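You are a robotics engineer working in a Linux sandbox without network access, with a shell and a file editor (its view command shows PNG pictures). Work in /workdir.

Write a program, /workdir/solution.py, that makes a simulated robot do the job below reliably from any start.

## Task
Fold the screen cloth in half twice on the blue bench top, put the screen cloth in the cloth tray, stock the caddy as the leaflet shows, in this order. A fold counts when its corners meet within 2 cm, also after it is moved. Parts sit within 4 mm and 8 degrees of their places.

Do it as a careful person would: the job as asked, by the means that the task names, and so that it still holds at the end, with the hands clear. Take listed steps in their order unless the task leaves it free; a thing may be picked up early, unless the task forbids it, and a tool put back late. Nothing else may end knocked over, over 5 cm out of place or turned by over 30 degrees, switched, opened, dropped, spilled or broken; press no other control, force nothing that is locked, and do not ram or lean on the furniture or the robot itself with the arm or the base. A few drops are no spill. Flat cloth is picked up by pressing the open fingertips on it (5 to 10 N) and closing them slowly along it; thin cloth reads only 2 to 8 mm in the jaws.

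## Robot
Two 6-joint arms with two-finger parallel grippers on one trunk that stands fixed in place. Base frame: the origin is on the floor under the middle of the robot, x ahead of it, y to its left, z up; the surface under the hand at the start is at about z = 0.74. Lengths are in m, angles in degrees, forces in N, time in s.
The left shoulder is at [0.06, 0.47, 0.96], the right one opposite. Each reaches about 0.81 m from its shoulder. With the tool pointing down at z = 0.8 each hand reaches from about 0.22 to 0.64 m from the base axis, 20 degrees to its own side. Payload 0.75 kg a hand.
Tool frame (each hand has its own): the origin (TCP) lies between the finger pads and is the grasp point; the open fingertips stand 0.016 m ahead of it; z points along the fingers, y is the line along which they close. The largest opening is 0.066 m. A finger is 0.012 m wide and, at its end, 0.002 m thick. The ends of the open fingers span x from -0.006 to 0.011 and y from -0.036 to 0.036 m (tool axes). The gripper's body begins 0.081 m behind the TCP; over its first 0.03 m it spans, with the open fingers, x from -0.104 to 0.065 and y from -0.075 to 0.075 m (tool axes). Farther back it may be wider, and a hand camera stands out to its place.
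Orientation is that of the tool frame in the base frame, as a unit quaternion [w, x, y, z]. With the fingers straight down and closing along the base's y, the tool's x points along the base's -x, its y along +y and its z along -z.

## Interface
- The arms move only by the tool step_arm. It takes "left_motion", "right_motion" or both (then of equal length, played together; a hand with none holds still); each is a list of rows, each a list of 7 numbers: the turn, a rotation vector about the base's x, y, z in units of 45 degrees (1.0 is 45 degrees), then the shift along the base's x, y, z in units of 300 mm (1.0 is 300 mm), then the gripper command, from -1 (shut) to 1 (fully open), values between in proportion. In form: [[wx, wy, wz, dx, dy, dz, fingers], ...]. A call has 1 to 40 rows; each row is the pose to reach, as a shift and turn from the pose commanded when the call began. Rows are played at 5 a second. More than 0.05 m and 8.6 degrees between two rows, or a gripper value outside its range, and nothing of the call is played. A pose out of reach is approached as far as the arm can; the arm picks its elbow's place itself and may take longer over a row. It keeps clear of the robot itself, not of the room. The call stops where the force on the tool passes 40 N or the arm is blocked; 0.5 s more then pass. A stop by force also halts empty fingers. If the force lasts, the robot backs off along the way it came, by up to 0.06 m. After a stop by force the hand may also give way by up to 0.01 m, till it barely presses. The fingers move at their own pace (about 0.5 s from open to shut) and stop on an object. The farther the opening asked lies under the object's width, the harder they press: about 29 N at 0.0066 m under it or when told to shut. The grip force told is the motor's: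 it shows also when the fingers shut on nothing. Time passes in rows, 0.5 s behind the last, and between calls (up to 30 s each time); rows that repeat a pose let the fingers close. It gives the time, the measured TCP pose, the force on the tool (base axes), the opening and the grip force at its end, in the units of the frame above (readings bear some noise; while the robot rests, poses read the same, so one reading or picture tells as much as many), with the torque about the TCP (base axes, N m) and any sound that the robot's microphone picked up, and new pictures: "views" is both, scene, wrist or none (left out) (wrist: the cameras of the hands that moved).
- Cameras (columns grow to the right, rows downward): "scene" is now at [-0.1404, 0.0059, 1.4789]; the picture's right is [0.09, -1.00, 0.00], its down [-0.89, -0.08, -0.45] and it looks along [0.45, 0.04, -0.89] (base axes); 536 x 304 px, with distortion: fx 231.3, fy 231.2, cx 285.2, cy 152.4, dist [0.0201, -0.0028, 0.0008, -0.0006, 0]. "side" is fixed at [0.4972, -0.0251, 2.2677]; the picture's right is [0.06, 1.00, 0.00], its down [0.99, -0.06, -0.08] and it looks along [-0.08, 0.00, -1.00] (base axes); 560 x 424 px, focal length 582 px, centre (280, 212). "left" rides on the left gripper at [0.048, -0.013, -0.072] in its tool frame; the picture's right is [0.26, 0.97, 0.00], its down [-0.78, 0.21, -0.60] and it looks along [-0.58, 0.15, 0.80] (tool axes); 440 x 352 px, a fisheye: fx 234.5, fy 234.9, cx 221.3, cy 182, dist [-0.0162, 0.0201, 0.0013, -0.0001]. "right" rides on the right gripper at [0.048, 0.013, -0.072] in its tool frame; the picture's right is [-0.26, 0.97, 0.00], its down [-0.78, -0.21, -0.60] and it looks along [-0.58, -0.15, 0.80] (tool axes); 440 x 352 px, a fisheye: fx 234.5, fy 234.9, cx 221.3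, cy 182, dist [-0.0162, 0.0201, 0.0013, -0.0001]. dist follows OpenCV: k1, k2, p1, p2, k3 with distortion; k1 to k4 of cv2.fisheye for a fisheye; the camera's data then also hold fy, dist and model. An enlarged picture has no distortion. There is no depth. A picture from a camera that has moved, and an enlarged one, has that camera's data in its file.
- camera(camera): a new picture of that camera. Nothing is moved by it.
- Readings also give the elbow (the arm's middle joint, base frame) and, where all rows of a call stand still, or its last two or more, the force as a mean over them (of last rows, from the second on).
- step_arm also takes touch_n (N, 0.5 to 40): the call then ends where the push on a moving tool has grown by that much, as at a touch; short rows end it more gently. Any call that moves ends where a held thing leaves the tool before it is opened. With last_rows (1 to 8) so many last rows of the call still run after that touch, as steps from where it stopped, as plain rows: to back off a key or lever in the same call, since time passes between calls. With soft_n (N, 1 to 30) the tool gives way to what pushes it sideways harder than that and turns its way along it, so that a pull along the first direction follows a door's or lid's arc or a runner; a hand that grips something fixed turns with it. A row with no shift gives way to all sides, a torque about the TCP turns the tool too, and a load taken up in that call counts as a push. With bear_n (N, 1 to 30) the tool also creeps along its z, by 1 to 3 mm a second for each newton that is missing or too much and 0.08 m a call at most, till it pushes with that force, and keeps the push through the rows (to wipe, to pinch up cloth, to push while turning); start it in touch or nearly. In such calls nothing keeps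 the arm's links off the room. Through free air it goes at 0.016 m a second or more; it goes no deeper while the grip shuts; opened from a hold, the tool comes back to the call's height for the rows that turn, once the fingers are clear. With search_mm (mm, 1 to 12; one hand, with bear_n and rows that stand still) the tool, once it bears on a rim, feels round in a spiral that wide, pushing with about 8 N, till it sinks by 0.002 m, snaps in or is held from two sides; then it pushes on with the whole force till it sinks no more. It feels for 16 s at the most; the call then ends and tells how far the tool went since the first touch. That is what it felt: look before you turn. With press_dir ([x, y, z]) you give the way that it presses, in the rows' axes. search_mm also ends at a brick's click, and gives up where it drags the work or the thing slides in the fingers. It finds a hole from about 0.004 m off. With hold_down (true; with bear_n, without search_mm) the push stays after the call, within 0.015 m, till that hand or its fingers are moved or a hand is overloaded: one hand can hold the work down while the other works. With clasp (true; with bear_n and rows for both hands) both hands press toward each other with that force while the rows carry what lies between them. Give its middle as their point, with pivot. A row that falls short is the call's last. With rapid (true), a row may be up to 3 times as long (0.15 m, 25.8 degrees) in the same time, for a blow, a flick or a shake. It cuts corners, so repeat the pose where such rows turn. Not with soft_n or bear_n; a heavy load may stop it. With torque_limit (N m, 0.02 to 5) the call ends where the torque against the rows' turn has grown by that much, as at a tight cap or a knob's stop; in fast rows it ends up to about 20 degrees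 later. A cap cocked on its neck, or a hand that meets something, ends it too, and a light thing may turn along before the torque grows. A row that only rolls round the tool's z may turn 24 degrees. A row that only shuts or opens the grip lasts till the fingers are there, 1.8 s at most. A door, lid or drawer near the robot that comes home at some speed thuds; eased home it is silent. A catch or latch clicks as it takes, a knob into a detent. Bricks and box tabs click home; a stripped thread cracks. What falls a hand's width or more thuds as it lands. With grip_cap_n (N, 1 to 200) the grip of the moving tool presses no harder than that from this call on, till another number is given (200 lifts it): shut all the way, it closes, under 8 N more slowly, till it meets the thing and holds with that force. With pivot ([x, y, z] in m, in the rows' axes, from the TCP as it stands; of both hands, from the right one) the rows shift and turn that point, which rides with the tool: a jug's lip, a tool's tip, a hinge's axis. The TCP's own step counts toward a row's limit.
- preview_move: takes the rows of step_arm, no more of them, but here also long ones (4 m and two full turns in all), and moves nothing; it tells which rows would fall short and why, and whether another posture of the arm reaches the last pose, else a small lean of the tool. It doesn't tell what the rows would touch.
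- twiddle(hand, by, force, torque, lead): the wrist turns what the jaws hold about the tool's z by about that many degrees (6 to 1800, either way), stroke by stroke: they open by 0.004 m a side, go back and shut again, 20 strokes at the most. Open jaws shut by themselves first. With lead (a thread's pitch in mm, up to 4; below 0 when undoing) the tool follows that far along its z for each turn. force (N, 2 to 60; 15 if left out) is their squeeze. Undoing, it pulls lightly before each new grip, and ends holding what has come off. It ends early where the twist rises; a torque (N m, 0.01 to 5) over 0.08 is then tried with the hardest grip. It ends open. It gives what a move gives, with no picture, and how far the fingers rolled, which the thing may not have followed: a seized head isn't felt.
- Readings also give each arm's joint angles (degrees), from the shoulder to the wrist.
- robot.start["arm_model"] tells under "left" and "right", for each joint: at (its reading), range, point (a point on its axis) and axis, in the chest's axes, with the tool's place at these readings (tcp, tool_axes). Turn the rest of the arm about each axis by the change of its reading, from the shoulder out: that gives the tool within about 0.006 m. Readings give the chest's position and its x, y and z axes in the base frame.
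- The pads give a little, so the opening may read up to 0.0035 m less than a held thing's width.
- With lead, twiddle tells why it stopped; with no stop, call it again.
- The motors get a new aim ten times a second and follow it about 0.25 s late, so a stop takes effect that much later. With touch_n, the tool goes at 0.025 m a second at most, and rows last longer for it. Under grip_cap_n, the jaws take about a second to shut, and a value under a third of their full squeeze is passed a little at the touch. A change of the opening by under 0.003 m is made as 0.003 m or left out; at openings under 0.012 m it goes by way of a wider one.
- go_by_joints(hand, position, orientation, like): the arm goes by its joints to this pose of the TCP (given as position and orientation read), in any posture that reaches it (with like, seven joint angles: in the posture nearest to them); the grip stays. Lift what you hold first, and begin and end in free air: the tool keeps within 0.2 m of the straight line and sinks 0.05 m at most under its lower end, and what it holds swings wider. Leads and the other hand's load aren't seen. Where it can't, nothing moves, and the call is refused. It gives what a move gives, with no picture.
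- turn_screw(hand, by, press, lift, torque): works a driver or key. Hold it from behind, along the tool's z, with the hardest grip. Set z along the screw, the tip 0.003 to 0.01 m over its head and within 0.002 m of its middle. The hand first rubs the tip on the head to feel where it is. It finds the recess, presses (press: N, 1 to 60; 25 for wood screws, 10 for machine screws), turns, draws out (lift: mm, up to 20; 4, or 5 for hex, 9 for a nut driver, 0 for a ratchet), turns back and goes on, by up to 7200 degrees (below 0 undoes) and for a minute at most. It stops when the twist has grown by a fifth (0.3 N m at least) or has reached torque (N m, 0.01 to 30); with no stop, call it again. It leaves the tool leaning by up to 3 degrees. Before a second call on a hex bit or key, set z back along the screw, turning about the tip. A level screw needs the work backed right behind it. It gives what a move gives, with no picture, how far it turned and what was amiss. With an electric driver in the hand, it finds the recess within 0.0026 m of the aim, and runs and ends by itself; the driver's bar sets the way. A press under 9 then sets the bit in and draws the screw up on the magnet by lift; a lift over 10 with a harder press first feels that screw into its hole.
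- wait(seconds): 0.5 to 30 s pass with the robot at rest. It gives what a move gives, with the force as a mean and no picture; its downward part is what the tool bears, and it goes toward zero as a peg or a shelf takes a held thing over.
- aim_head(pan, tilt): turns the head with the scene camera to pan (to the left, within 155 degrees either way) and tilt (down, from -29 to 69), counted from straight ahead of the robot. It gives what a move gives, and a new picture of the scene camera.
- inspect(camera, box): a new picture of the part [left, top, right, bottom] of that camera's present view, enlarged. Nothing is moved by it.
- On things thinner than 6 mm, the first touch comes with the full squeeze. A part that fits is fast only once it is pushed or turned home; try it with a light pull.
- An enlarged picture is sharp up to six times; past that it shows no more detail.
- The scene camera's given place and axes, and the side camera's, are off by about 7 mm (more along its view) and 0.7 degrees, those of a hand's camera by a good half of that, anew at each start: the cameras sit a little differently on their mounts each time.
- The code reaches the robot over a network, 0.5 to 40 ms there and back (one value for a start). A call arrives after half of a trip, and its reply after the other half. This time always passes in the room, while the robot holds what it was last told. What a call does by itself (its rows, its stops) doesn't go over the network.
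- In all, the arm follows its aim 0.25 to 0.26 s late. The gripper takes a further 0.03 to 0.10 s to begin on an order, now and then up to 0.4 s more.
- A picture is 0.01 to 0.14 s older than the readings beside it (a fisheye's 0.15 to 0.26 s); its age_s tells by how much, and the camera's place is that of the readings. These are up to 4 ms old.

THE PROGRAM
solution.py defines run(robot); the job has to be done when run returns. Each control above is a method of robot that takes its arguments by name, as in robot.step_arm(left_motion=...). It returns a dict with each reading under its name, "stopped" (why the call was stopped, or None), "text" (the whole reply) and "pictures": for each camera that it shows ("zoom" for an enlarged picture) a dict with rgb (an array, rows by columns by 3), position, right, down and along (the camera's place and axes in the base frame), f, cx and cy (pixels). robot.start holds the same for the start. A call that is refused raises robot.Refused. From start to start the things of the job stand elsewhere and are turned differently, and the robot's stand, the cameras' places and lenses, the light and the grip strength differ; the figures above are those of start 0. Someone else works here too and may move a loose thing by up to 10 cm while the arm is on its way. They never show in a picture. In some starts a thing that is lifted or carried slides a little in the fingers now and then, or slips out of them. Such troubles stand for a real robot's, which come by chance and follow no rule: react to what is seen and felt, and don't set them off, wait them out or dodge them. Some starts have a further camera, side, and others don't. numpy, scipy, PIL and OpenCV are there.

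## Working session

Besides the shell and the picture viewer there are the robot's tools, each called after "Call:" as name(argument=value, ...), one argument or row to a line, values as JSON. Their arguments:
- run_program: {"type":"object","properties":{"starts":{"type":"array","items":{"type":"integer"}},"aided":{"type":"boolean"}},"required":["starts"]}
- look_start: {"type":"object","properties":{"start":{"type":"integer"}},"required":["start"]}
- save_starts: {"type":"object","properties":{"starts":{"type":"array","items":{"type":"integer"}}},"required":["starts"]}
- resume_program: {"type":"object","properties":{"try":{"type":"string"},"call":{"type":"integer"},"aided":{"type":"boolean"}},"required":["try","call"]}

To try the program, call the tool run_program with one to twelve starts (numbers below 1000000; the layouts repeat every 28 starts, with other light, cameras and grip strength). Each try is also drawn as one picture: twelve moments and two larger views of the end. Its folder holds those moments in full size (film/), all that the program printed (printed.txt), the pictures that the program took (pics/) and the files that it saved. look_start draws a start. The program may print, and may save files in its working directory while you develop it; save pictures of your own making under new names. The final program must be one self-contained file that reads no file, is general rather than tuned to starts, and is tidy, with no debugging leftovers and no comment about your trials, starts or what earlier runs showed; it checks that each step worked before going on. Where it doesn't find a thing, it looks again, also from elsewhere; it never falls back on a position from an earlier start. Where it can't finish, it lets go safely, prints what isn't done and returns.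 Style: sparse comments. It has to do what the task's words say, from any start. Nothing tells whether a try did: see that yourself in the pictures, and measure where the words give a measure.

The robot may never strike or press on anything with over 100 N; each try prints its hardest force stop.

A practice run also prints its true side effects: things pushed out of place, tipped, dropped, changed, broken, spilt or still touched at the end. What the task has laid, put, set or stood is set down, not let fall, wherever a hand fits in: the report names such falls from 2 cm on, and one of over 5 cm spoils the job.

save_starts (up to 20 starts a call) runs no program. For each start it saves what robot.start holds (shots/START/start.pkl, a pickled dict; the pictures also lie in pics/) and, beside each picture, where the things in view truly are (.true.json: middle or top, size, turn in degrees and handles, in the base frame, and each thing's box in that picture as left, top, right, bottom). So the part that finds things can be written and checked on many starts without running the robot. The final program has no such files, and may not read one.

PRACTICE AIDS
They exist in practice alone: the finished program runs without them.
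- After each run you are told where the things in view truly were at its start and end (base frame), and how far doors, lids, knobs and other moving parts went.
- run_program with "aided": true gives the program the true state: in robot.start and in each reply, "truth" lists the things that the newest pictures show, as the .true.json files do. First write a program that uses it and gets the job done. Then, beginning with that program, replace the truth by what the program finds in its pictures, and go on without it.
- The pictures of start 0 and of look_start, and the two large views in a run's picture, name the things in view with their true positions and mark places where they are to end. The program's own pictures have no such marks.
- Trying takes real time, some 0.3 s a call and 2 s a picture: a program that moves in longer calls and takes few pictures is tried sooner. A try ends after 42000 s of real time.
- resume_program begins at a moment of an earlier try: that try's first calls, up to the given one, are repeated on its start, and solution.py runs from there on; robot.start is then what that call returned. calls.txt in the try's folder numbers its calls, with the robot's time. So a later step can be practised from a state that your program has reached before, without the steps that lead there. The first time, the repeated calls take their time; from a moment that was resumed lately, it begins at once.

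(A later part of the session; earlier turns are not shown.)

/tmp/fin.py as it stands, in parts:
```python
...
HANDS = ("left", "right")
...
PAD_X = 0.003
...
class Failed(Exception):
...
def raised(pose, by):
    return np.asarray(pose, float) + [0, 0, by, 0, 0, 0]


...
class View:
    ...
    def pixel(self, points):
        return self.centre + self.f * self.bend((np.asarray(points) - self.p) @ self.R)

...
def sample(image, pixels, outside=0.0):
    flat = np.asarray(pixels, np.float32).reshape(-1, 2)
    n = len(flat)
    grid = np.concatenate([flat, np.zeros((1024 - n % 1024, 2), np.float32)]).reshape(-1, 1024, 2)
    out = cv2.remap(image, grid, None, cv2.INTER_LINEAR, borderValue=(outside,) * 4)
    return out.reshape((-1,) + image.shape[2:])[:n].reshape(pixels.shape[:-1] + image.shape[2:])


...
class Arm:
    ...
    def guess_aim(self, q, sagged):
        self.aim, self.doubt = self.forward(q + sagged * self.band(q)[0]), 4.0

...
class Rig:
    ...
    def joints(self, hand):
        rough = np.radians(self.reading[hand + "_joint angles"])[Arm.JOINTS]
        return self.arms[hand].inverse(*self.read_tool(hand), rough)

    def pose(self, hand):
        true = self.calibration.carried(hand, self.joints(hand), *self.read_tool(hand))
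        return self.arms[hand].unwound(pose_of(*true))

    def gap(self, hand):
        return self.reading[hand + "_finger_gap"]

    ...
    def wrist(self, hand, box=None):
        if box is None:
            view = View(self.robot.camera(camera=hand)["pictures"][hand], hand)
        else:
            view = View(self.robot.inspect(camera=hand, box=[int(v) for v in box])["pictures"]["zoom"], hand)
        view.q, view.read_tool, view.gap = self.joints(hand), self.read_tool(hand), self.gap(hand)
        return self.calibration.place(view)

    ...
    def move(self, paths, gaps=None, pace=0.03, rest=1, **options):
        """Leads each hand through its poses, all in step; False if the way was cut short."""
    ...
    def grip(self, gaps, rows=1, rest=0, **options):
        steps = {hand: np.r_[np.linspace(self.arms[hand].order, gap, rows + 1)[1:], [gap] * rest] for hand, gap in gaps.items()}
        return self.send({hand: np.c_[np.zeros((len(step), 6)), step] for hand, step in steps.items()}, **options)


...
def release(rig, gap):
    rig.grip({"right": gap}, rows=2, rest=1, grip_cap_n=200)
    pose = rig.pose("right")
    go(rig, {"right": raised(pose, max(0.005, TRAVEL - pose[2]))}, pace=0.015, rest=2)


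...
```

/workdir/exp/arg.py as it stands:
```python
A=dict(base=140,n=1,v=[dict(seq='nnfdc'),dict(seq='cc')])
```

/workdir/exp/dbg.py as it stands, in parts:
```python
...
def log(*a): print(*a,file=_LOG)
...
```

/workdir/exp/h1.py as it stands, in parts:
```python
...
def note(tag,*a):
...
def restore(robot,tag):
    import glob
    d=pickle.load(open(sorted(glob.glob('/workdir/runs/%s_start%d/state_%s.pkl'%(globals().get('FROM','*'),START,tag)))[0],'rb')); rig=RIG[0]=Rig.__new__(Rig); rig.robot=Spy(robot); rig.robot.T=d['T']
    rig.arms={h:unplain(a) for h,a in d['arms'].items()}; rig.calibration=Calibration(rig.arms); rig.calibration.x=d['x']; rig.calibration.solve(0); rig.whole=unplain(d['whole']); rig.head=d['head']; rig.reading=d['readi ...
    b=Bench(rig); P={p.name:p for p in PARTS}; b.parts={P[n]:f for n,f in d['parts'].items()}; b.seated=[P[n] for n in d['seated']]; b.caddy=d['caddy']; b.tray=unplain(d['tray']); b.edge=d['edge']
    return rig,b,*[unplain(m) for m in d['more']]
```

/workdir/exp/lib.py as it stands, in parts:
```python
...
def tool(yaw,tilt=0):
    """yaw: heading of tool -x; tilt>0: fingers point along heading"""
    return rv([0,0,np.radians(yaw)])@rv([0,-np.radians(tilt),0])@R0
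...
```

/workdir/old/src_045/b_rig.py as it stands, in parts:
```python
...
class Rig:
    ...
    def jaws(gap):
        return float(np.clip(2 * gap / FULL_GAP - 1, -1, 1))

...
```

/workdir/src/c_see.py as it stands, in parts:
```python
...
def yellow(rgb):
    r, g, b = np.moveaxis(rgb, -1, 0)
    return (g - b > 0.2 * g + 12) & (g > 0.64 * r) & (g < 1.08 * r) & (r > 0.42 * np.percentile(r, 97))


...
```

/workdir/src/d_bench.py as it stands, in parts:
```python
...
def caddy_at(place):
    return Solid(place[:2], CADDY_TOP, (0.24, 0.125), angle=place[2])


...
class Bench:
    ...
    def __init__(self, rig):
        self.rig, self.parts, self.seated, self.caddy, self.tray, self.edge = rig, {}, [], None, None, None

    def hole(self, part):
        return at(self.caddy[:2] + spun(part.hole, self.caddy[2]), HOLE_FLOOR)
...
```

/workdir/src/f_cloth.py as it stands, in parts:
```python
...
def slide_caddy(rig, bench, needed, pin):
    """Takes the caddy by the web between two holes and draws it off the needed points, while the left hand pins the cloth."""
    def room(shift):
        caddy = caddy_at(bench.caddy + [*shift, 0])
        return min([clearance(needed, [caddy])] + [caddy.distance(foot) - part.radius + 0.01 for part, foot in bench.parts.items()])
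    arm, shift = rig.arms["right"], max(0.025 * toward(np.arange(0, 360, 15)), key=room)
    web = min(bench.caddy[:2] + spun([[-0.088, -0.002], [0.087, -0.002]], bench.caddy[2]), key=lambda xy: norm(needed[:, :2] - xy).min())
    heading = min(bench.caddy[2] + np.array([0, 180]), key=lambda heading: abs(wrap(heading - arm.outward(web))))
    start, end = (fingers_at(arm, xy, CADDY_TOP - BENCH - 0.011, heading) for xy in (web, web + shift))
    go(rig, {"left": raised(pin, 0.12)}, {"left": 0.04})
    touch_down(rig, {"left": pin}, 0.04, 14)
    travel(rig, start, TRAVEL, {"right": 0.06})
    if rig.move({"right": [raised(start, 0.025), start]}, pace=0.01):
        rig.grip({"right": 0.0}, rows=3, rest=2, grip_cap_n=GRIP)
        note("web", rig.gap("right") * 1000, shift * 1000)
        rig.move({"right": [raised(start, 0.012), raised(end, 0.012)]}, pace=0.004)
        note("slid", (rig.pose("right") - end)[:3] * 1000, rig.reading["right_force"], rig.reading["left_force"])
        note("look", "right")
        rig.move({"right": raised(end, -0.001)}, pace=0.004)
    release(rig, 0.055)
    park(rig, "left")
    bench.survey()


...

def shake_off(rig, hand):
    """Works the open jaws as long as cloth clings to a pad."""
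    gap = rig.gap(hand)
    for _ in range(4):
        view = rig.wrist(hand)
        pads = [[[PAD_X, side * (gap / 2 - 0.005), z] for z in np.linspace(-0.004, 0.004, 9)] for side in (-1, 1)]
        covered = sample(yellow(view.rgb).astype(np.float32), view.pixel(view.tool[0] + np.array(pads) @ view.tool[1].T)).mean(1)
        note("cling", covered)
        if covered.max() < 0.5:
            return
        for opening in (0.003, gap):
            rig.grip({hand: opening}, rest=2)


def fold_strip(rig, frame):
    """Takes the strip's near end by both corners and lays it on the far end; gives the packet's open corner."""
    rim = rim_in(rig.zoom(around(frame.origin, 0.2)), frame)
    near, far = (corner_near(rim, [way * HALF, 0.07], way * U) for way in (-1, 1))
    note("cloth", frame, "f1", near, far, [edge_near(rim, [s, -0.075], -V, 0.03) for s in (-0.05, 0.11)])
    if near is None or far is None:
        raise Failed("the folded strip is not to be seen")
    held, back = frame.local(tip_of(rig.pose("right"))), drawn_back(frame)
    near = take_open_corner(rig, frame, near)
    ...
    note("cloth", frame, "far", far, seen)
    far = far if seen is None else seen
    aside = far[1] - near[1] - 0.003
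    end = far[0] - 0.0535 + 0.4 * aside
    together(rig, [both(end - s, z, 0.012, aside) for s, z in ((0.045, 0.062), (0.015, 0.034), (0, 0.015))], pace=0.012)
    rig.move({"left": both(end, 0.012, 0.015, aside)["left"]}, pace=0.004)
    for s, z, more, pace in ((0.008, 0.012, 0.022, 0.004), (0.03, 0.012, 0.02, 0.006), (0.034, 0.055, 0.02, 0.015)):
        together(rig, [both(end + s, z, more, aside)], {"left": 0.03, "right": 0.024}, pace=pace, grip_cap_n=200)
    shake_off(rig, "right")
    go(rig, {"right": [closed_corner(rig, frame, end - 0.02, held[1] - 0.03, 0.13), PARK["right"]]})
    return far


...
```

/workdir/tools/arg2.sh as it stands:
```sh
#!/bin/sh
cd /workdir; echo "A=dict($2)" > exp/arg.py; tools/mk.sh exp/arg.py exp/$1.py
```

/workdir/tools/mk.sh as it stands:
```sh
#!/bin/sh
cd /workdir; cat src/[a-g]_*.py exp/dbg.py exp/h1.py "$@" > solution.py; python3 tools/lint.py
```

Call:
resume_program(
  try="113_start337",
  call=77,
  aided=true,
)

```text
start 337: the program ran to its end; ended at 143 s after 14 calls; force stops 0; side effects: cs cloth is still touched; picture: runs/145_start337/film.png
truly, at the start (base frame, m): screen cloth middle [0.454, 0.068, 0.741], its own corners [[0.282, 0.191, 0.741], [0.33, -0.103, 0.741], [0.624, -0.05, 0.742], [0.576, 0.234, 0.741]], 100% lying open; blue bench top top [0.585, 0.025, 0.74], turned -90.0 degrees; cloth tray inside top [0.435, 0.36, 0.744], turned -90.0 degrees; cleaning caddy middle [0.59, -0.249, 0.754], turned -90.0 degrees; solvent bottle middle [0.393, -0.485, 0.793], turned -72.0 degrees; screen spray middle [0.276, -0.143, 0.794], turned -8.0 degrees; finger cot tube middle [0.443, -0.18, 0.775], turned 6.0 degrees; air blower middle [0.414, -0.249, 0.794], turned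 -133.0 degrees; swab tube middle [0.472, -0.348, 0.783], turned 159.0 degrees; lens brush middle [0.32, -0.318, 0.78], turned 58.0 degrees; inspection torch middle [0.305, -0.407, 0.782], turned 4.0 degrees; sticker tub middle [0.323, -0.252, 0.769], turned -159.0 degrees; cloth tray middle [0.435, 0.36, 0.752], turned -90.0 degrees
truly, at the end (base frame, m): screen cloth middle [0.485, 0.086, 0.751], its own corners [[0.533, 0.168, 0.743], [0.546, 0.159, 0.756], [0.528, 0.149, 0.754], [0.531, 0.165, 0.741]], 22% lying open; blue bench top top [0.585, 0.025, 0.74], turned -90.0 degrees; cloth tray inside top [0.435, 0.36, 0.744], turned -90.0 degrees; cleaning caddy middle [0.59, -0.249, 0.754], turned -90.0 degrees; solvent bottle middle [0.393, -0.485, 0.793], turned -72.0 degrees; screen spray middle [0.276, -0.143, 0.794], turned -8.0 degrees; finger cot tube middle [0.443, -0.18, 0.775], turned 6.0 degrees; air blower middle [0.414, -0.249, 0.794], turned -133.0 degrees; swab tube middle [0.472, -0.348, 0.783], turned 159.0 degrees; lens brush middle [0.32, -0.318, 0.78], turned 58.0 degrees; inspection torch middle [0.305, -0.407, 0.782], turned 4.0 degrees; sticker tub middle [0.323, -0.252, 0.769], turned -159.0 degrees; cloth tray middle [0.435, 0.36, 0.752], turned -90.0 degrees; pack of surface wipes middle [0.855, 0.225, 0.766], turned -93.0 degrees; leaflet middle [0.777, -0.223, 0.873], turned -90.0 degrees
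```

Call:
resume_program(
  try="113_start346",
  call=121,
  aided=true,
)

```text
start 346: the program ran to its end; ended at 243 s after 47 calls; force stops 0; side effects: none; picture: runs/146_start346/film.png
truly, at the start (base frame, m): screen cloth middle [0.427, 0.119, 0.741], its own corners [[0.254, 0.241, 0.741], [0.304, -0.053, 0.741], [0.598, 0.002, 0.742], [0.548, 0.286, 0.741]], 100% lying open; blue bench top top [0.585, 0.075, 0.74], turned -90.0 degrees; cloth tray inside top [0.435, 0.41, 0.744], turned -90.0 degrees; cleaning caddy middle [0.546, -0.3, 0.754], turned 111.0 degrees; solvent bottle middle [0.306, -0.212, 0.793], turned 126.0 degrees; screen spray middle [0.442, -0.128, 0.794], turned 157.0 degrees; finger cot tube middle [0.386, -0.201, 0.775], turned 99.0 degrees; air blower middle [0.305, -0.398, 0.794], turned 1.0 degrees; swab tube middle [0.361, -0.3, 0.783], turned -80.0 degrees; lens brush middle [0.324, -0.114, 0.78], turned -101.0 degrees; inspection torch middle [0.319, -0.469, 0.782], turned -78.0 degrees; sticker tub middle [0.269, -0.044, 0.769], turned -130.0 degrees; cloth tray middle [0.435, 0.41, 0.752], turned -90.0 degrees
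truly, at the end (base frame, m): screen cloth middle [0.434, 0.439, 0.748], its own corners [[0.515, 0.391, 0.746], [0.52, 0.383, 0.749], [0.519, 0.385, 0.75], [0.508, 0.391, 0.745]], 26% lying open; blue bench top top [0.585, 0.075, 0.74], turned -90.0 degrees; cloth tray inside top [0.435, 0.41, 0.744], turned -90.0 degrees; cleaning caddy middle [0.546, -0.3, 0.754], turned 111.0 degrees; solvent bottle middle [0.306, -0.212, 0.793], turned 126.0 degrees; screen spray middle [0.442, -0.128, 0.794], turned 157.0 degrees; finger cot tube middle [0.386, -0.201, 0.775], turned 99.0 degrees; air blower middle [0.305, -0.398, 0.794], turned 1.0 degrees; swab tube middle [0.361, -0.3, 0.783], turned -80.0 degrees; lens brush middle [0.324, -0.114, 0.78], turned -101.0 degrees; inspection torch middle [0.319, -0.469, 0.782], turned -78.0 degrees; sticker tub middle [0.269, -0.044, 0.769], turned -130.0 degrees; cloth tray middle [0.435, 0.41, 0.752], turned -90.0 degrees; box of nitrile gloves middle [0.845, 0.545, 0.773], turned -88.0 degrees; pack of surface wipes middle [0.855, 0.275, 0.766], turned -93.0 degrees; red lead middle [0.392, -0.865, 0.742]
```

Call:
resume_program(
  try="113_start347",
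  call=124,
  aided=true,
)

```text
start 347: the program ran to its end; ended at 282 s after 81 calls; force stops 0; side effects: none; picture: runs/147_start347/film.png
truly, at the start (base frame, m): screen cloth middle [0.395, 0.195, 0.741], its own corners [[0.235, 0.333, 0.741], [0.256, 0.036, 0.741], [0.554, 0.062, 0.742], [0.531, 0.35, 0.741]], 100% lying open; blue bench top top [0.535, 0.175, 0.74], turned -90.0 degrees; cloth tray inside top [0.385, 0.51, 0.744], turned -90.0 degrees; cleaning caddy middle [0.422, -0.049, 0.754], turned -177.0 degrees; solvent bottle middle [0.464, -0.297, 0.793], turned -41.0 degrees; screen spray middle [0.249, -0.109, 0.794], turned -102.0 degrees; finger cot tube middle [0.285, -0.393, 0.775], turned -169.0 degrees; air blower middle [0.25, -0.183, 0.794], turned -151.0 degrees; swab tube middle [0.261, -0.28, 0.783], turned -174.0 degrees; lens brush middle [0.224, -0.006, 0.78], turned 94.0 degrees; inspection torch middle [0.389, -0.315, 0.782], turned -103.0 degrees; sticker tub middle [0.361, -0.199, 0.769], turned 160.0 degrees; cloth tray middle [0.385, 0.51, 0.752], turned -90.0 degrees
truly, at the end (base frame, m): screen cloth middle [0.404, 0.541, 0.748], its own corners [[0.456, 0.462, 0.746], [0.462, 0.461, 0.749], [0.467, 0.47, 0.753], [0.452, 0.465, 0.745]], 26% lying open; blue bench top top [0.535, 0.175, 0.74], turned -90.0 degrees; cloth tray inside top [0.385, 0.51, 0.744], turned -90.0 degrees; cleaning caddy middle [0.422, -0.049, 0.754], turned -177.0 degrees; solvent bottle middle [0.464, -0.297, 0.793], turned -41.0 degrees; screen spray middle [0.249, -0.109, 0.794], turned -102.0 degrees; finger cot tube middle [0.285, -0.393, 0.775], turned -169.0 degrees; air blower middle [0.25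, -0.183, 0.794], turned -151.0 degrees; swab tube middle [0.261, -0.28, 0.783], turned -174.0 degrees; lens brush middle [0.224, -0.006, 0.78], turned 94.0 degrees; inspection torch middle [0.389, -0.315, 0.782], turned -103.0 degrees; sticker tub middle [0.361, -0.199, 0.769], turned 160.0 degrees; cloth tray middle [0.385, 0.51, 0.752], turned -90.0 degrees; pack of surface wipes middle [0.805, 0.375, 0.766], turned -93.0 degrees; red lead middle [0.342, -0.765, 0.742]; box of nitrile gloves middle [0.795, 0.645, 0.773], turned -88.0 degrees
```

```bash
cd /workdir && cat runs/14[567]_*/log.txt
```

```text
N cling #2 [1. 0.]
N cling #5 [1. 0.]
N cling #8 [1. 0.]
N cling #11 [1. 0.]
C free #13 (2 3 2) (15 -7 15) (-4 -16 13) max 23 top 53 c3 (116 52 0) 
C first #3 (1 8 1) (9 10 10) (-6 12 14) max 19 top 28 c3 (61 66 4) [69. 76.] [-14.3  -0.3]
C tap #9 (1 8 1) (9 10 10) (-6 11 14) max 19 top 28 c3 (61 66 4) 
C seen #13 (1 8 1) (9 10 10) (-6 11 14) max 19 top 28 c3 (61 66 4) [69.  76.5] [-14.3  -1.3] 2.0 13.0
C pinched #21 (0 7 1) (7 12 9) (-11 0 22) max 25 top 37 c3 (39 73 4) 2.3
C slid #23 (0 7 1) (7 12 9) (-11 0 22) max 25 top 37 c3 (39 73 4) [  6.1 -11.7]
C slid #26 (0 7 1) (7 12 9) (-23 2 23) max 35 top 38 c3 (39 73 4) [  6.1 -11.9]
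C slid #29 (0 7 1) (7 12 8) (-21 1 21) max 33 top 36 c3 (39 73 4) [  6.1 -11.7]
C drawn #36 (0 7 1) (8 12 5) (3 11 12) max 17 top 34 c3 (39 73 4) [50.5 85. ] [-7.3 -3.8]
C tap #42 (0 7 1) (8 12 4) (6 11 5) max 15 top 34 c3 (39 73 4) 
C seen #46 (0 7 1) (8 12 4) (6 11 5) max 15 top 34 c3 (39 73 4) [49.5 86. ] [-2.  -1.3] 2.0 1.9
C first #3 (3 7 1) (1 8 11) (-12 7 15) max 21 top 20 c3 (72 64 4) [74.8 74.3] [-14.5  -2.8]
C tap #9 (2 7 1) (0 8 11) (-12 7 14) max 20 top 20 c3 (73 64 4) 
C seen #13 (2 7 1) (0 8 11) (-12 7 14) max 20 top 20 c3 (73 64 4) [75.3 75. ] [-14.8  -3.3] 2.0 13.4
C pinched #21 (3 5 1) (-22 10 14) (-30 4 22) max 39 top 38 c3 (62 64 4) 3.2
C slid #23 (3 5 1) (-22 10 14) (-30 4 22) max 39 top 38 c3 (62 64 4) [  1.2 -14.4]
C slid #26 (4 5 1) (-26 10 14) (-34 4 22) max 43 top 38 c3 (62 64 4) [  1.2 -14.6]
C slid #29 (3 5 1) (-27 11 11) (-35 5 20) max 42 top 36 c3 (63 65 4) [  1.2 -14.4]
C drawn #36 (3 4 1) (-6 13 6) (-14 12 12) max 22 top 26 c3 (65 65 4) [68.5 80.8] [-16.5  -4. ]
C tap #42 (4 4 1) (-2 14 4) (-13 14 6) max 20 top 18 c3 (65 65 4) 
C seen #46 (4 4 1) (-2 14 4) (-13 14 6) max 20 top 18 c3 (65 65 4) [68.3 81.8] [-13.   -1.8] 2.0 11.7
C pinched #54 (3 3 1) (-23 5 24) (-35 5 43) max 57 top 48 c3 (63 67 4) 3.0
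C slid #56 (3 3 1) (-23 5 24) (-35 5 43) max 57 top 48 c3 (63 67 4) [-5.5 -8.6]
C slid #59 (4 4 1) (-18 2 20) (-30 2 39) max 51 top 44 c3 (63 67 4) [-5.5 -7.4]
C slid #62 (4 4 1) (-16 4 19) (-28 4 38) max 49 top 43 c3 (63 67 4) [-5.5 -7.2]
C drawn #69 (3 4 2) (2 11 4) (-6 14 13) max 20 top 22 c3 (65 67 4) [68.  82.5] [-9.8 -2.3]
C tap #76 (3 4 1) (4 10 4) (-5 15 8) max 18 top 21 c3 (66 66 4) 
C seen #80 (3 4 1) (4 10 4) (-5 15 8) max 18 top 21 c3 (66 66 4) [69.5 84. ] [ 2.  -3.8] 2.0 3.5
```

```bash
cd /workdir
cat > exp/e57.py <<'E'
FROM='113'
RUN=int(os.getcwd().split('/')[-1].split('_')[0])
if 'v' in A: A=dict(A,**A['v'][((RUN-A['base'])//A.get('n',3))%len(A['v'])])
def fresh(rig,robot):
    rig.reading.update({k:v for k,v in robot.start.items() if k!='pictures'})
    for h,a in rig.arms.items(): a.guess_aim(rig.joints(h),1); a.order=rig.gap(h)
def run(robot):
    rig,bench,frame,corner=restore(robot,'strip'); fresh(rig,robot); low=rig.pose('right')
    rig.move({h:rig.pose(h)+[*frame.u*0.004,0.043,0,0,0] for h in HANDS},pace=0.015); up=rig.pose('right')
    for r in A['seq']:
        if r.isupper(): rig.move({'right':low},pace=0.01)
        if r in 'fF': rig.grip({'right':0.0},rest=2,grip_cap_n=200); log('gap',rig.gap('right'))
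        if r in 'cC': rig.grip({'right':0.004},rest=1); log('gap',rig.gap('right'))
        rig.grip({'right':0.024},rest=1)
        if r.isupper(): rig.move({'right':up},pace=0.015)
        v=rig.wrist('right'); pads=[[[PAD_X,side*0.007,z] for z in np.linspace(-0.004,0.004,9)] for side in(-1,1)]
        c=sample(yellow(v.rgb).astype(np.float32),v.pixel(v.tool[0]+np.array(pads)@v.tool[1].T)).mean(1); note('cloth',frame,r,c/1000)
        if c.max()<0.5: break
E
tools/arg2.sh e57 "base=148,n=1,v=[dict(seq='ffFF'),dict(seq='CCFF')]"
```

```text
(no output)
```

Call:
resume_program(
  try="113_start337",
  call=77,
  aided=true,
)

```text
start 337: the program ran to its end; ended at 142 s after 15 calls; force stops 0; side effects: none; picture: runs/148_start337/film.png
truly, at the start (base frame, m): screen cloth middle [0.454, 0.068, 0.741], its own corners [[0.282, 0.191, 0.741], [0.33, -0.103, 0.741], [0.624, -0.05, 0.742], [0.576, 0.234, 0.741]], 100% lying open; blue bench top top [0.585, 0.025, 0.74], turned -90.0 degrees; cloth tray inside top [0.435, 0.36, 0.744], turned -90.0 degrees; cleaning caddy middle [0.59, -0.249, 0.754], turned -90.0 degrees; solvent bottle middle [0.393, -0.485, 0.793], turned -72.0 degrees; screen spray middle [0.276, -0.143, 0.794], turned -8.0 degrees; finger cot tube middle [0.443, -0.18, 0.775], turned 6.0 degrees; air blower middle [0.414, -0.249, 0.794], turned -133.0 degrees; swab tube middle [0.472, -0.348, 0.783], turned 159.0 degrees; lens brush middle [0.32, -0.318, 0.78], turned 58.0 degrees; inspection torch middle [0.305, -0.407, 0.782], turned 4.0 degrees; sticker tub middle [0.323, -0.252, 0.769], turned -159.0 degrees; cloth tray middle [0.435, 0.36, 0.752], turned -90.0 degrees
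truly, at the end (base frame, m): screen cloth middle [0.485, 0.087, 0.748], its own corners [[0.533, 0.169, 0.742], [0.556, 0.154, 0.741], [0.555, 0.152, 0.759], [0.531, 0.165, 0.741]], 25% lying open; blue bench top top [0.585, 0.025, 0.74], turned -90.0 degrees; cloth tray inside top [0.435, 0.36, 0.744], turned -90.0 degrees; cleaning caddy middle [0.59, -0.249, 0.754], turned -90.0 degrees; solvent bottle middle [0.393, -0.485, 0.793], turned -72.0 degrees; screen spray middle [0.276, -0.143, 0.794], turned -8.0 degrees; finger cot tube middle [0.443, -0.18, 0.775], turned 6.0 degrees; air blower middle [0.414, -0.249, 0.794], turned -133.0 degrees; swab tube middle [0.472, -0.348, 0.783], turned 159.0 degrees; lens brush middle [0.32, -0.318, 0.78], turned 58.0 degrees; inspection torch middle [0.305, -0.407, 0.782], turned 4.0 degrees; sticker tub middle [0.323, -0.252, 0.769], turned -159.0 degrees; cloth tray middle [0.435, 0.36, 0.752], turned -90.0 degrees; pack of surface wipes middle [0.855, 0.225, 0.766], turned -93.0 degrees; leaflet middle [0.777, -0.223, 0.873], turned -90.0 degrees
```

Call:
resume_program(
  try="113_start337",
  call=77,
  aided=true,
)

```text
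start 337: the program ran to its end; ended at 137 s after 7 calls; force stops 0; side effects: none; picture: runs/149_start337/film.png
truly, at the start (base frame, m): screen cloth middle [0.454, 0.068, 0.741], its own corners [[0.282, 0.191, 0.741], [0.33, -0.103, 0.741], [0.624, -0.05, 0.742], [0.576, 0.234, 0.741]], 100% lying open; blue bench top top [0.585, 0.025, 0.74], turned -90.0 degrees; cloth tray inside top [0.435, 0.36, 0.744], turned -90.0 degrees; cleaning caddy middle [0.59, -0.249, 0.754], turned -90.0 degrees; solvent bottle middle [0.393, -0.485, 0.793], turned -72.0 degrees; screen spray middle [0.276, -0.143, 0.794], turned -8.0 degrees; finger cot tube middle [0.443, -0.18, 0.775], turned 6.0 degrees; air blower middle [0.414, -0.249, 0.794], turned -133.0 degrees; swab tube middle [0.472, -0.348, 0.783], turned 159.0 degrees; lens brush middle [0.32, -0.318, 0.78], turned 58.0 degrees; inspection torch middle [0.305, -0.407, 0.782], turned 4.0 degrees; sticker tub middle [0.323, -0.252, 0.769], turned -159.0 degrees; cloth tray middle [0.435, 0.36, 0.752], turned -90.0 degrees
truly, at the end (base frame, m): screen cloth middle [0.481, 0.088, 0.748], its own corners [[0.533, 0.168, 0.743], [0.543, 0.162, 0.756], [0.527, 0.155, 0.756], [0.531, 0.165, 0.741]], 23% lying open; blue bench top top [0.585, 0.025, 0.74], turned -90.0 degrees; cloth tray inside top [0.435, 0.36, 0.744], turned -90.0 degrees; cleaning caddy middle [0.59, -0.249, 0.754], turned -90.0 degrees; solvent bottle middle [0.393, -0.485, 0.793], turned -72.0 degrees; screen spray middle [0.276, -0.143, 0.794], turned -8.0 degrees; finger cot tube middle [0.443, -0.18, 0.775], turned 6.0 degrees; air blower middle [0.414, -0.249, 0.794], turned -133.0 degrees; swab tube middle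 [0.472, -0.348, 0.783], turned 159.0 degrees; lens brush middle [0.32, -0.318, 0.78], turned 58.0 degrees; inspection torch middle [0.305, -0.407, 0.782], turned 4.0 degrees; sticker tub middle [0.323, -0.252, 0.769], turned -159.0 degrees; cloth tray middle [0.435, 0.36, 0.752], turned -90.0 degrees; pack of surface wipes middle [0.855, 0.225, 0.766], turned -93.0 degrees; leaflet middle [0.777, -0.223, 0.873], turned -90.0 degrees
```

```bash
cd /workdir && tail runs/14[89]_*/log.txt
```

```text
==> runs/148_start337/log.txt <==
gap 0.0022
C f #4 (2 3 1) (8 -5 16) (-13 -15 7) max 25 top 49 c3 (116 52 0) [1. 0.]
gap 0.0022
C f #8 (2 3 1) (10 -6 16) (-10 -14 9) max 23 top 51 c3 (116 52 0) [1. 0.]
gap 0.0022
C F #14 (2 4 1) (24 -13 0) (23 -15 18) max 33 top 47 c3 (116 52 0) [0.2 0.1]

==> runs/149_start337/log.txt <==
gap 0.0044
C C #6 (2 3 2) (12 -4 15) (-5 -10 15) max 19 top 34 c3 (116 52 0) [0.2 0. ]
```

```bash
cd /workdir
python3 - <<'E'
p='/workdir/src/f_cloth.py'; s=open(p).read()
a=s.index("def shake_off"); b=s.index("def fold_strip")
s=s[:a]+'''def shake_off(rig, hand, depth):
    """As long as cloth clings to a pad, the open hand goes down again and works its jaws."""
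    gap, high = rig.gap(hand), rig.pose(hand)
    pads = np.array([[[PAD_X, side * (gap / 2 - 0.005), z] for z in np.linspace(-0.004, 0.004, 9)] for side in (-1, 1)])
    for _ in range(3):
        view = rig.wrist(hand)
        covered = sample(yellow(view.rgb).astype(np.float32), view.pixel(view.tool[0] + pads @ view.tool[1].T)).mean(1)
        note("cling", covered)
        if covered.max() < 0.7:
            return
        rig.move({hand: raised(high, -depth)}, pace=0.01)
        for opening in (0.004, gap):
            rig.grip({hand: opening}, rest=1)
        rig.move({hand: high}, pace=0.015)


'''+s[b:]
s=s.replace('shake_off(rig, "right")','shake_off(rig, "right", 0.043)')
s=s.replace('''    def room(shift):
        caddy = caddy_at(bench.caddy + [*shift, 0])''','''    def room(shift):
        caddy = caddy_at(bench.caddy + [*shift, 0])''')
s=s.replace('''    arm, shift = rig.arms["right"], max(0.025 * toward''','''    if bench.caddy_drawn:
        raise Failed("the cloth is caught under the caddy")
    arm, shift = rig.arms["right"], max(0.025 * toward''')
s=s.replace('''    release(rig, 0.055)
''','''    bench.caddy_drawn = True
    release(rig, 0.055)
''')
open(p,'w').write(s)
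p='/workdir/src/d_bench.py'; s=open(p).read()
s=s.replace('''self.tray, self.edge = rig, {}, [], None, None, None
''','''self.tray, self.edge = rig, {}, [], None, None, None
        self.caddy_drawn = False
''')
open(p,'w').write(s)
E
tools/mk.sh
```

```text
(no output)
```

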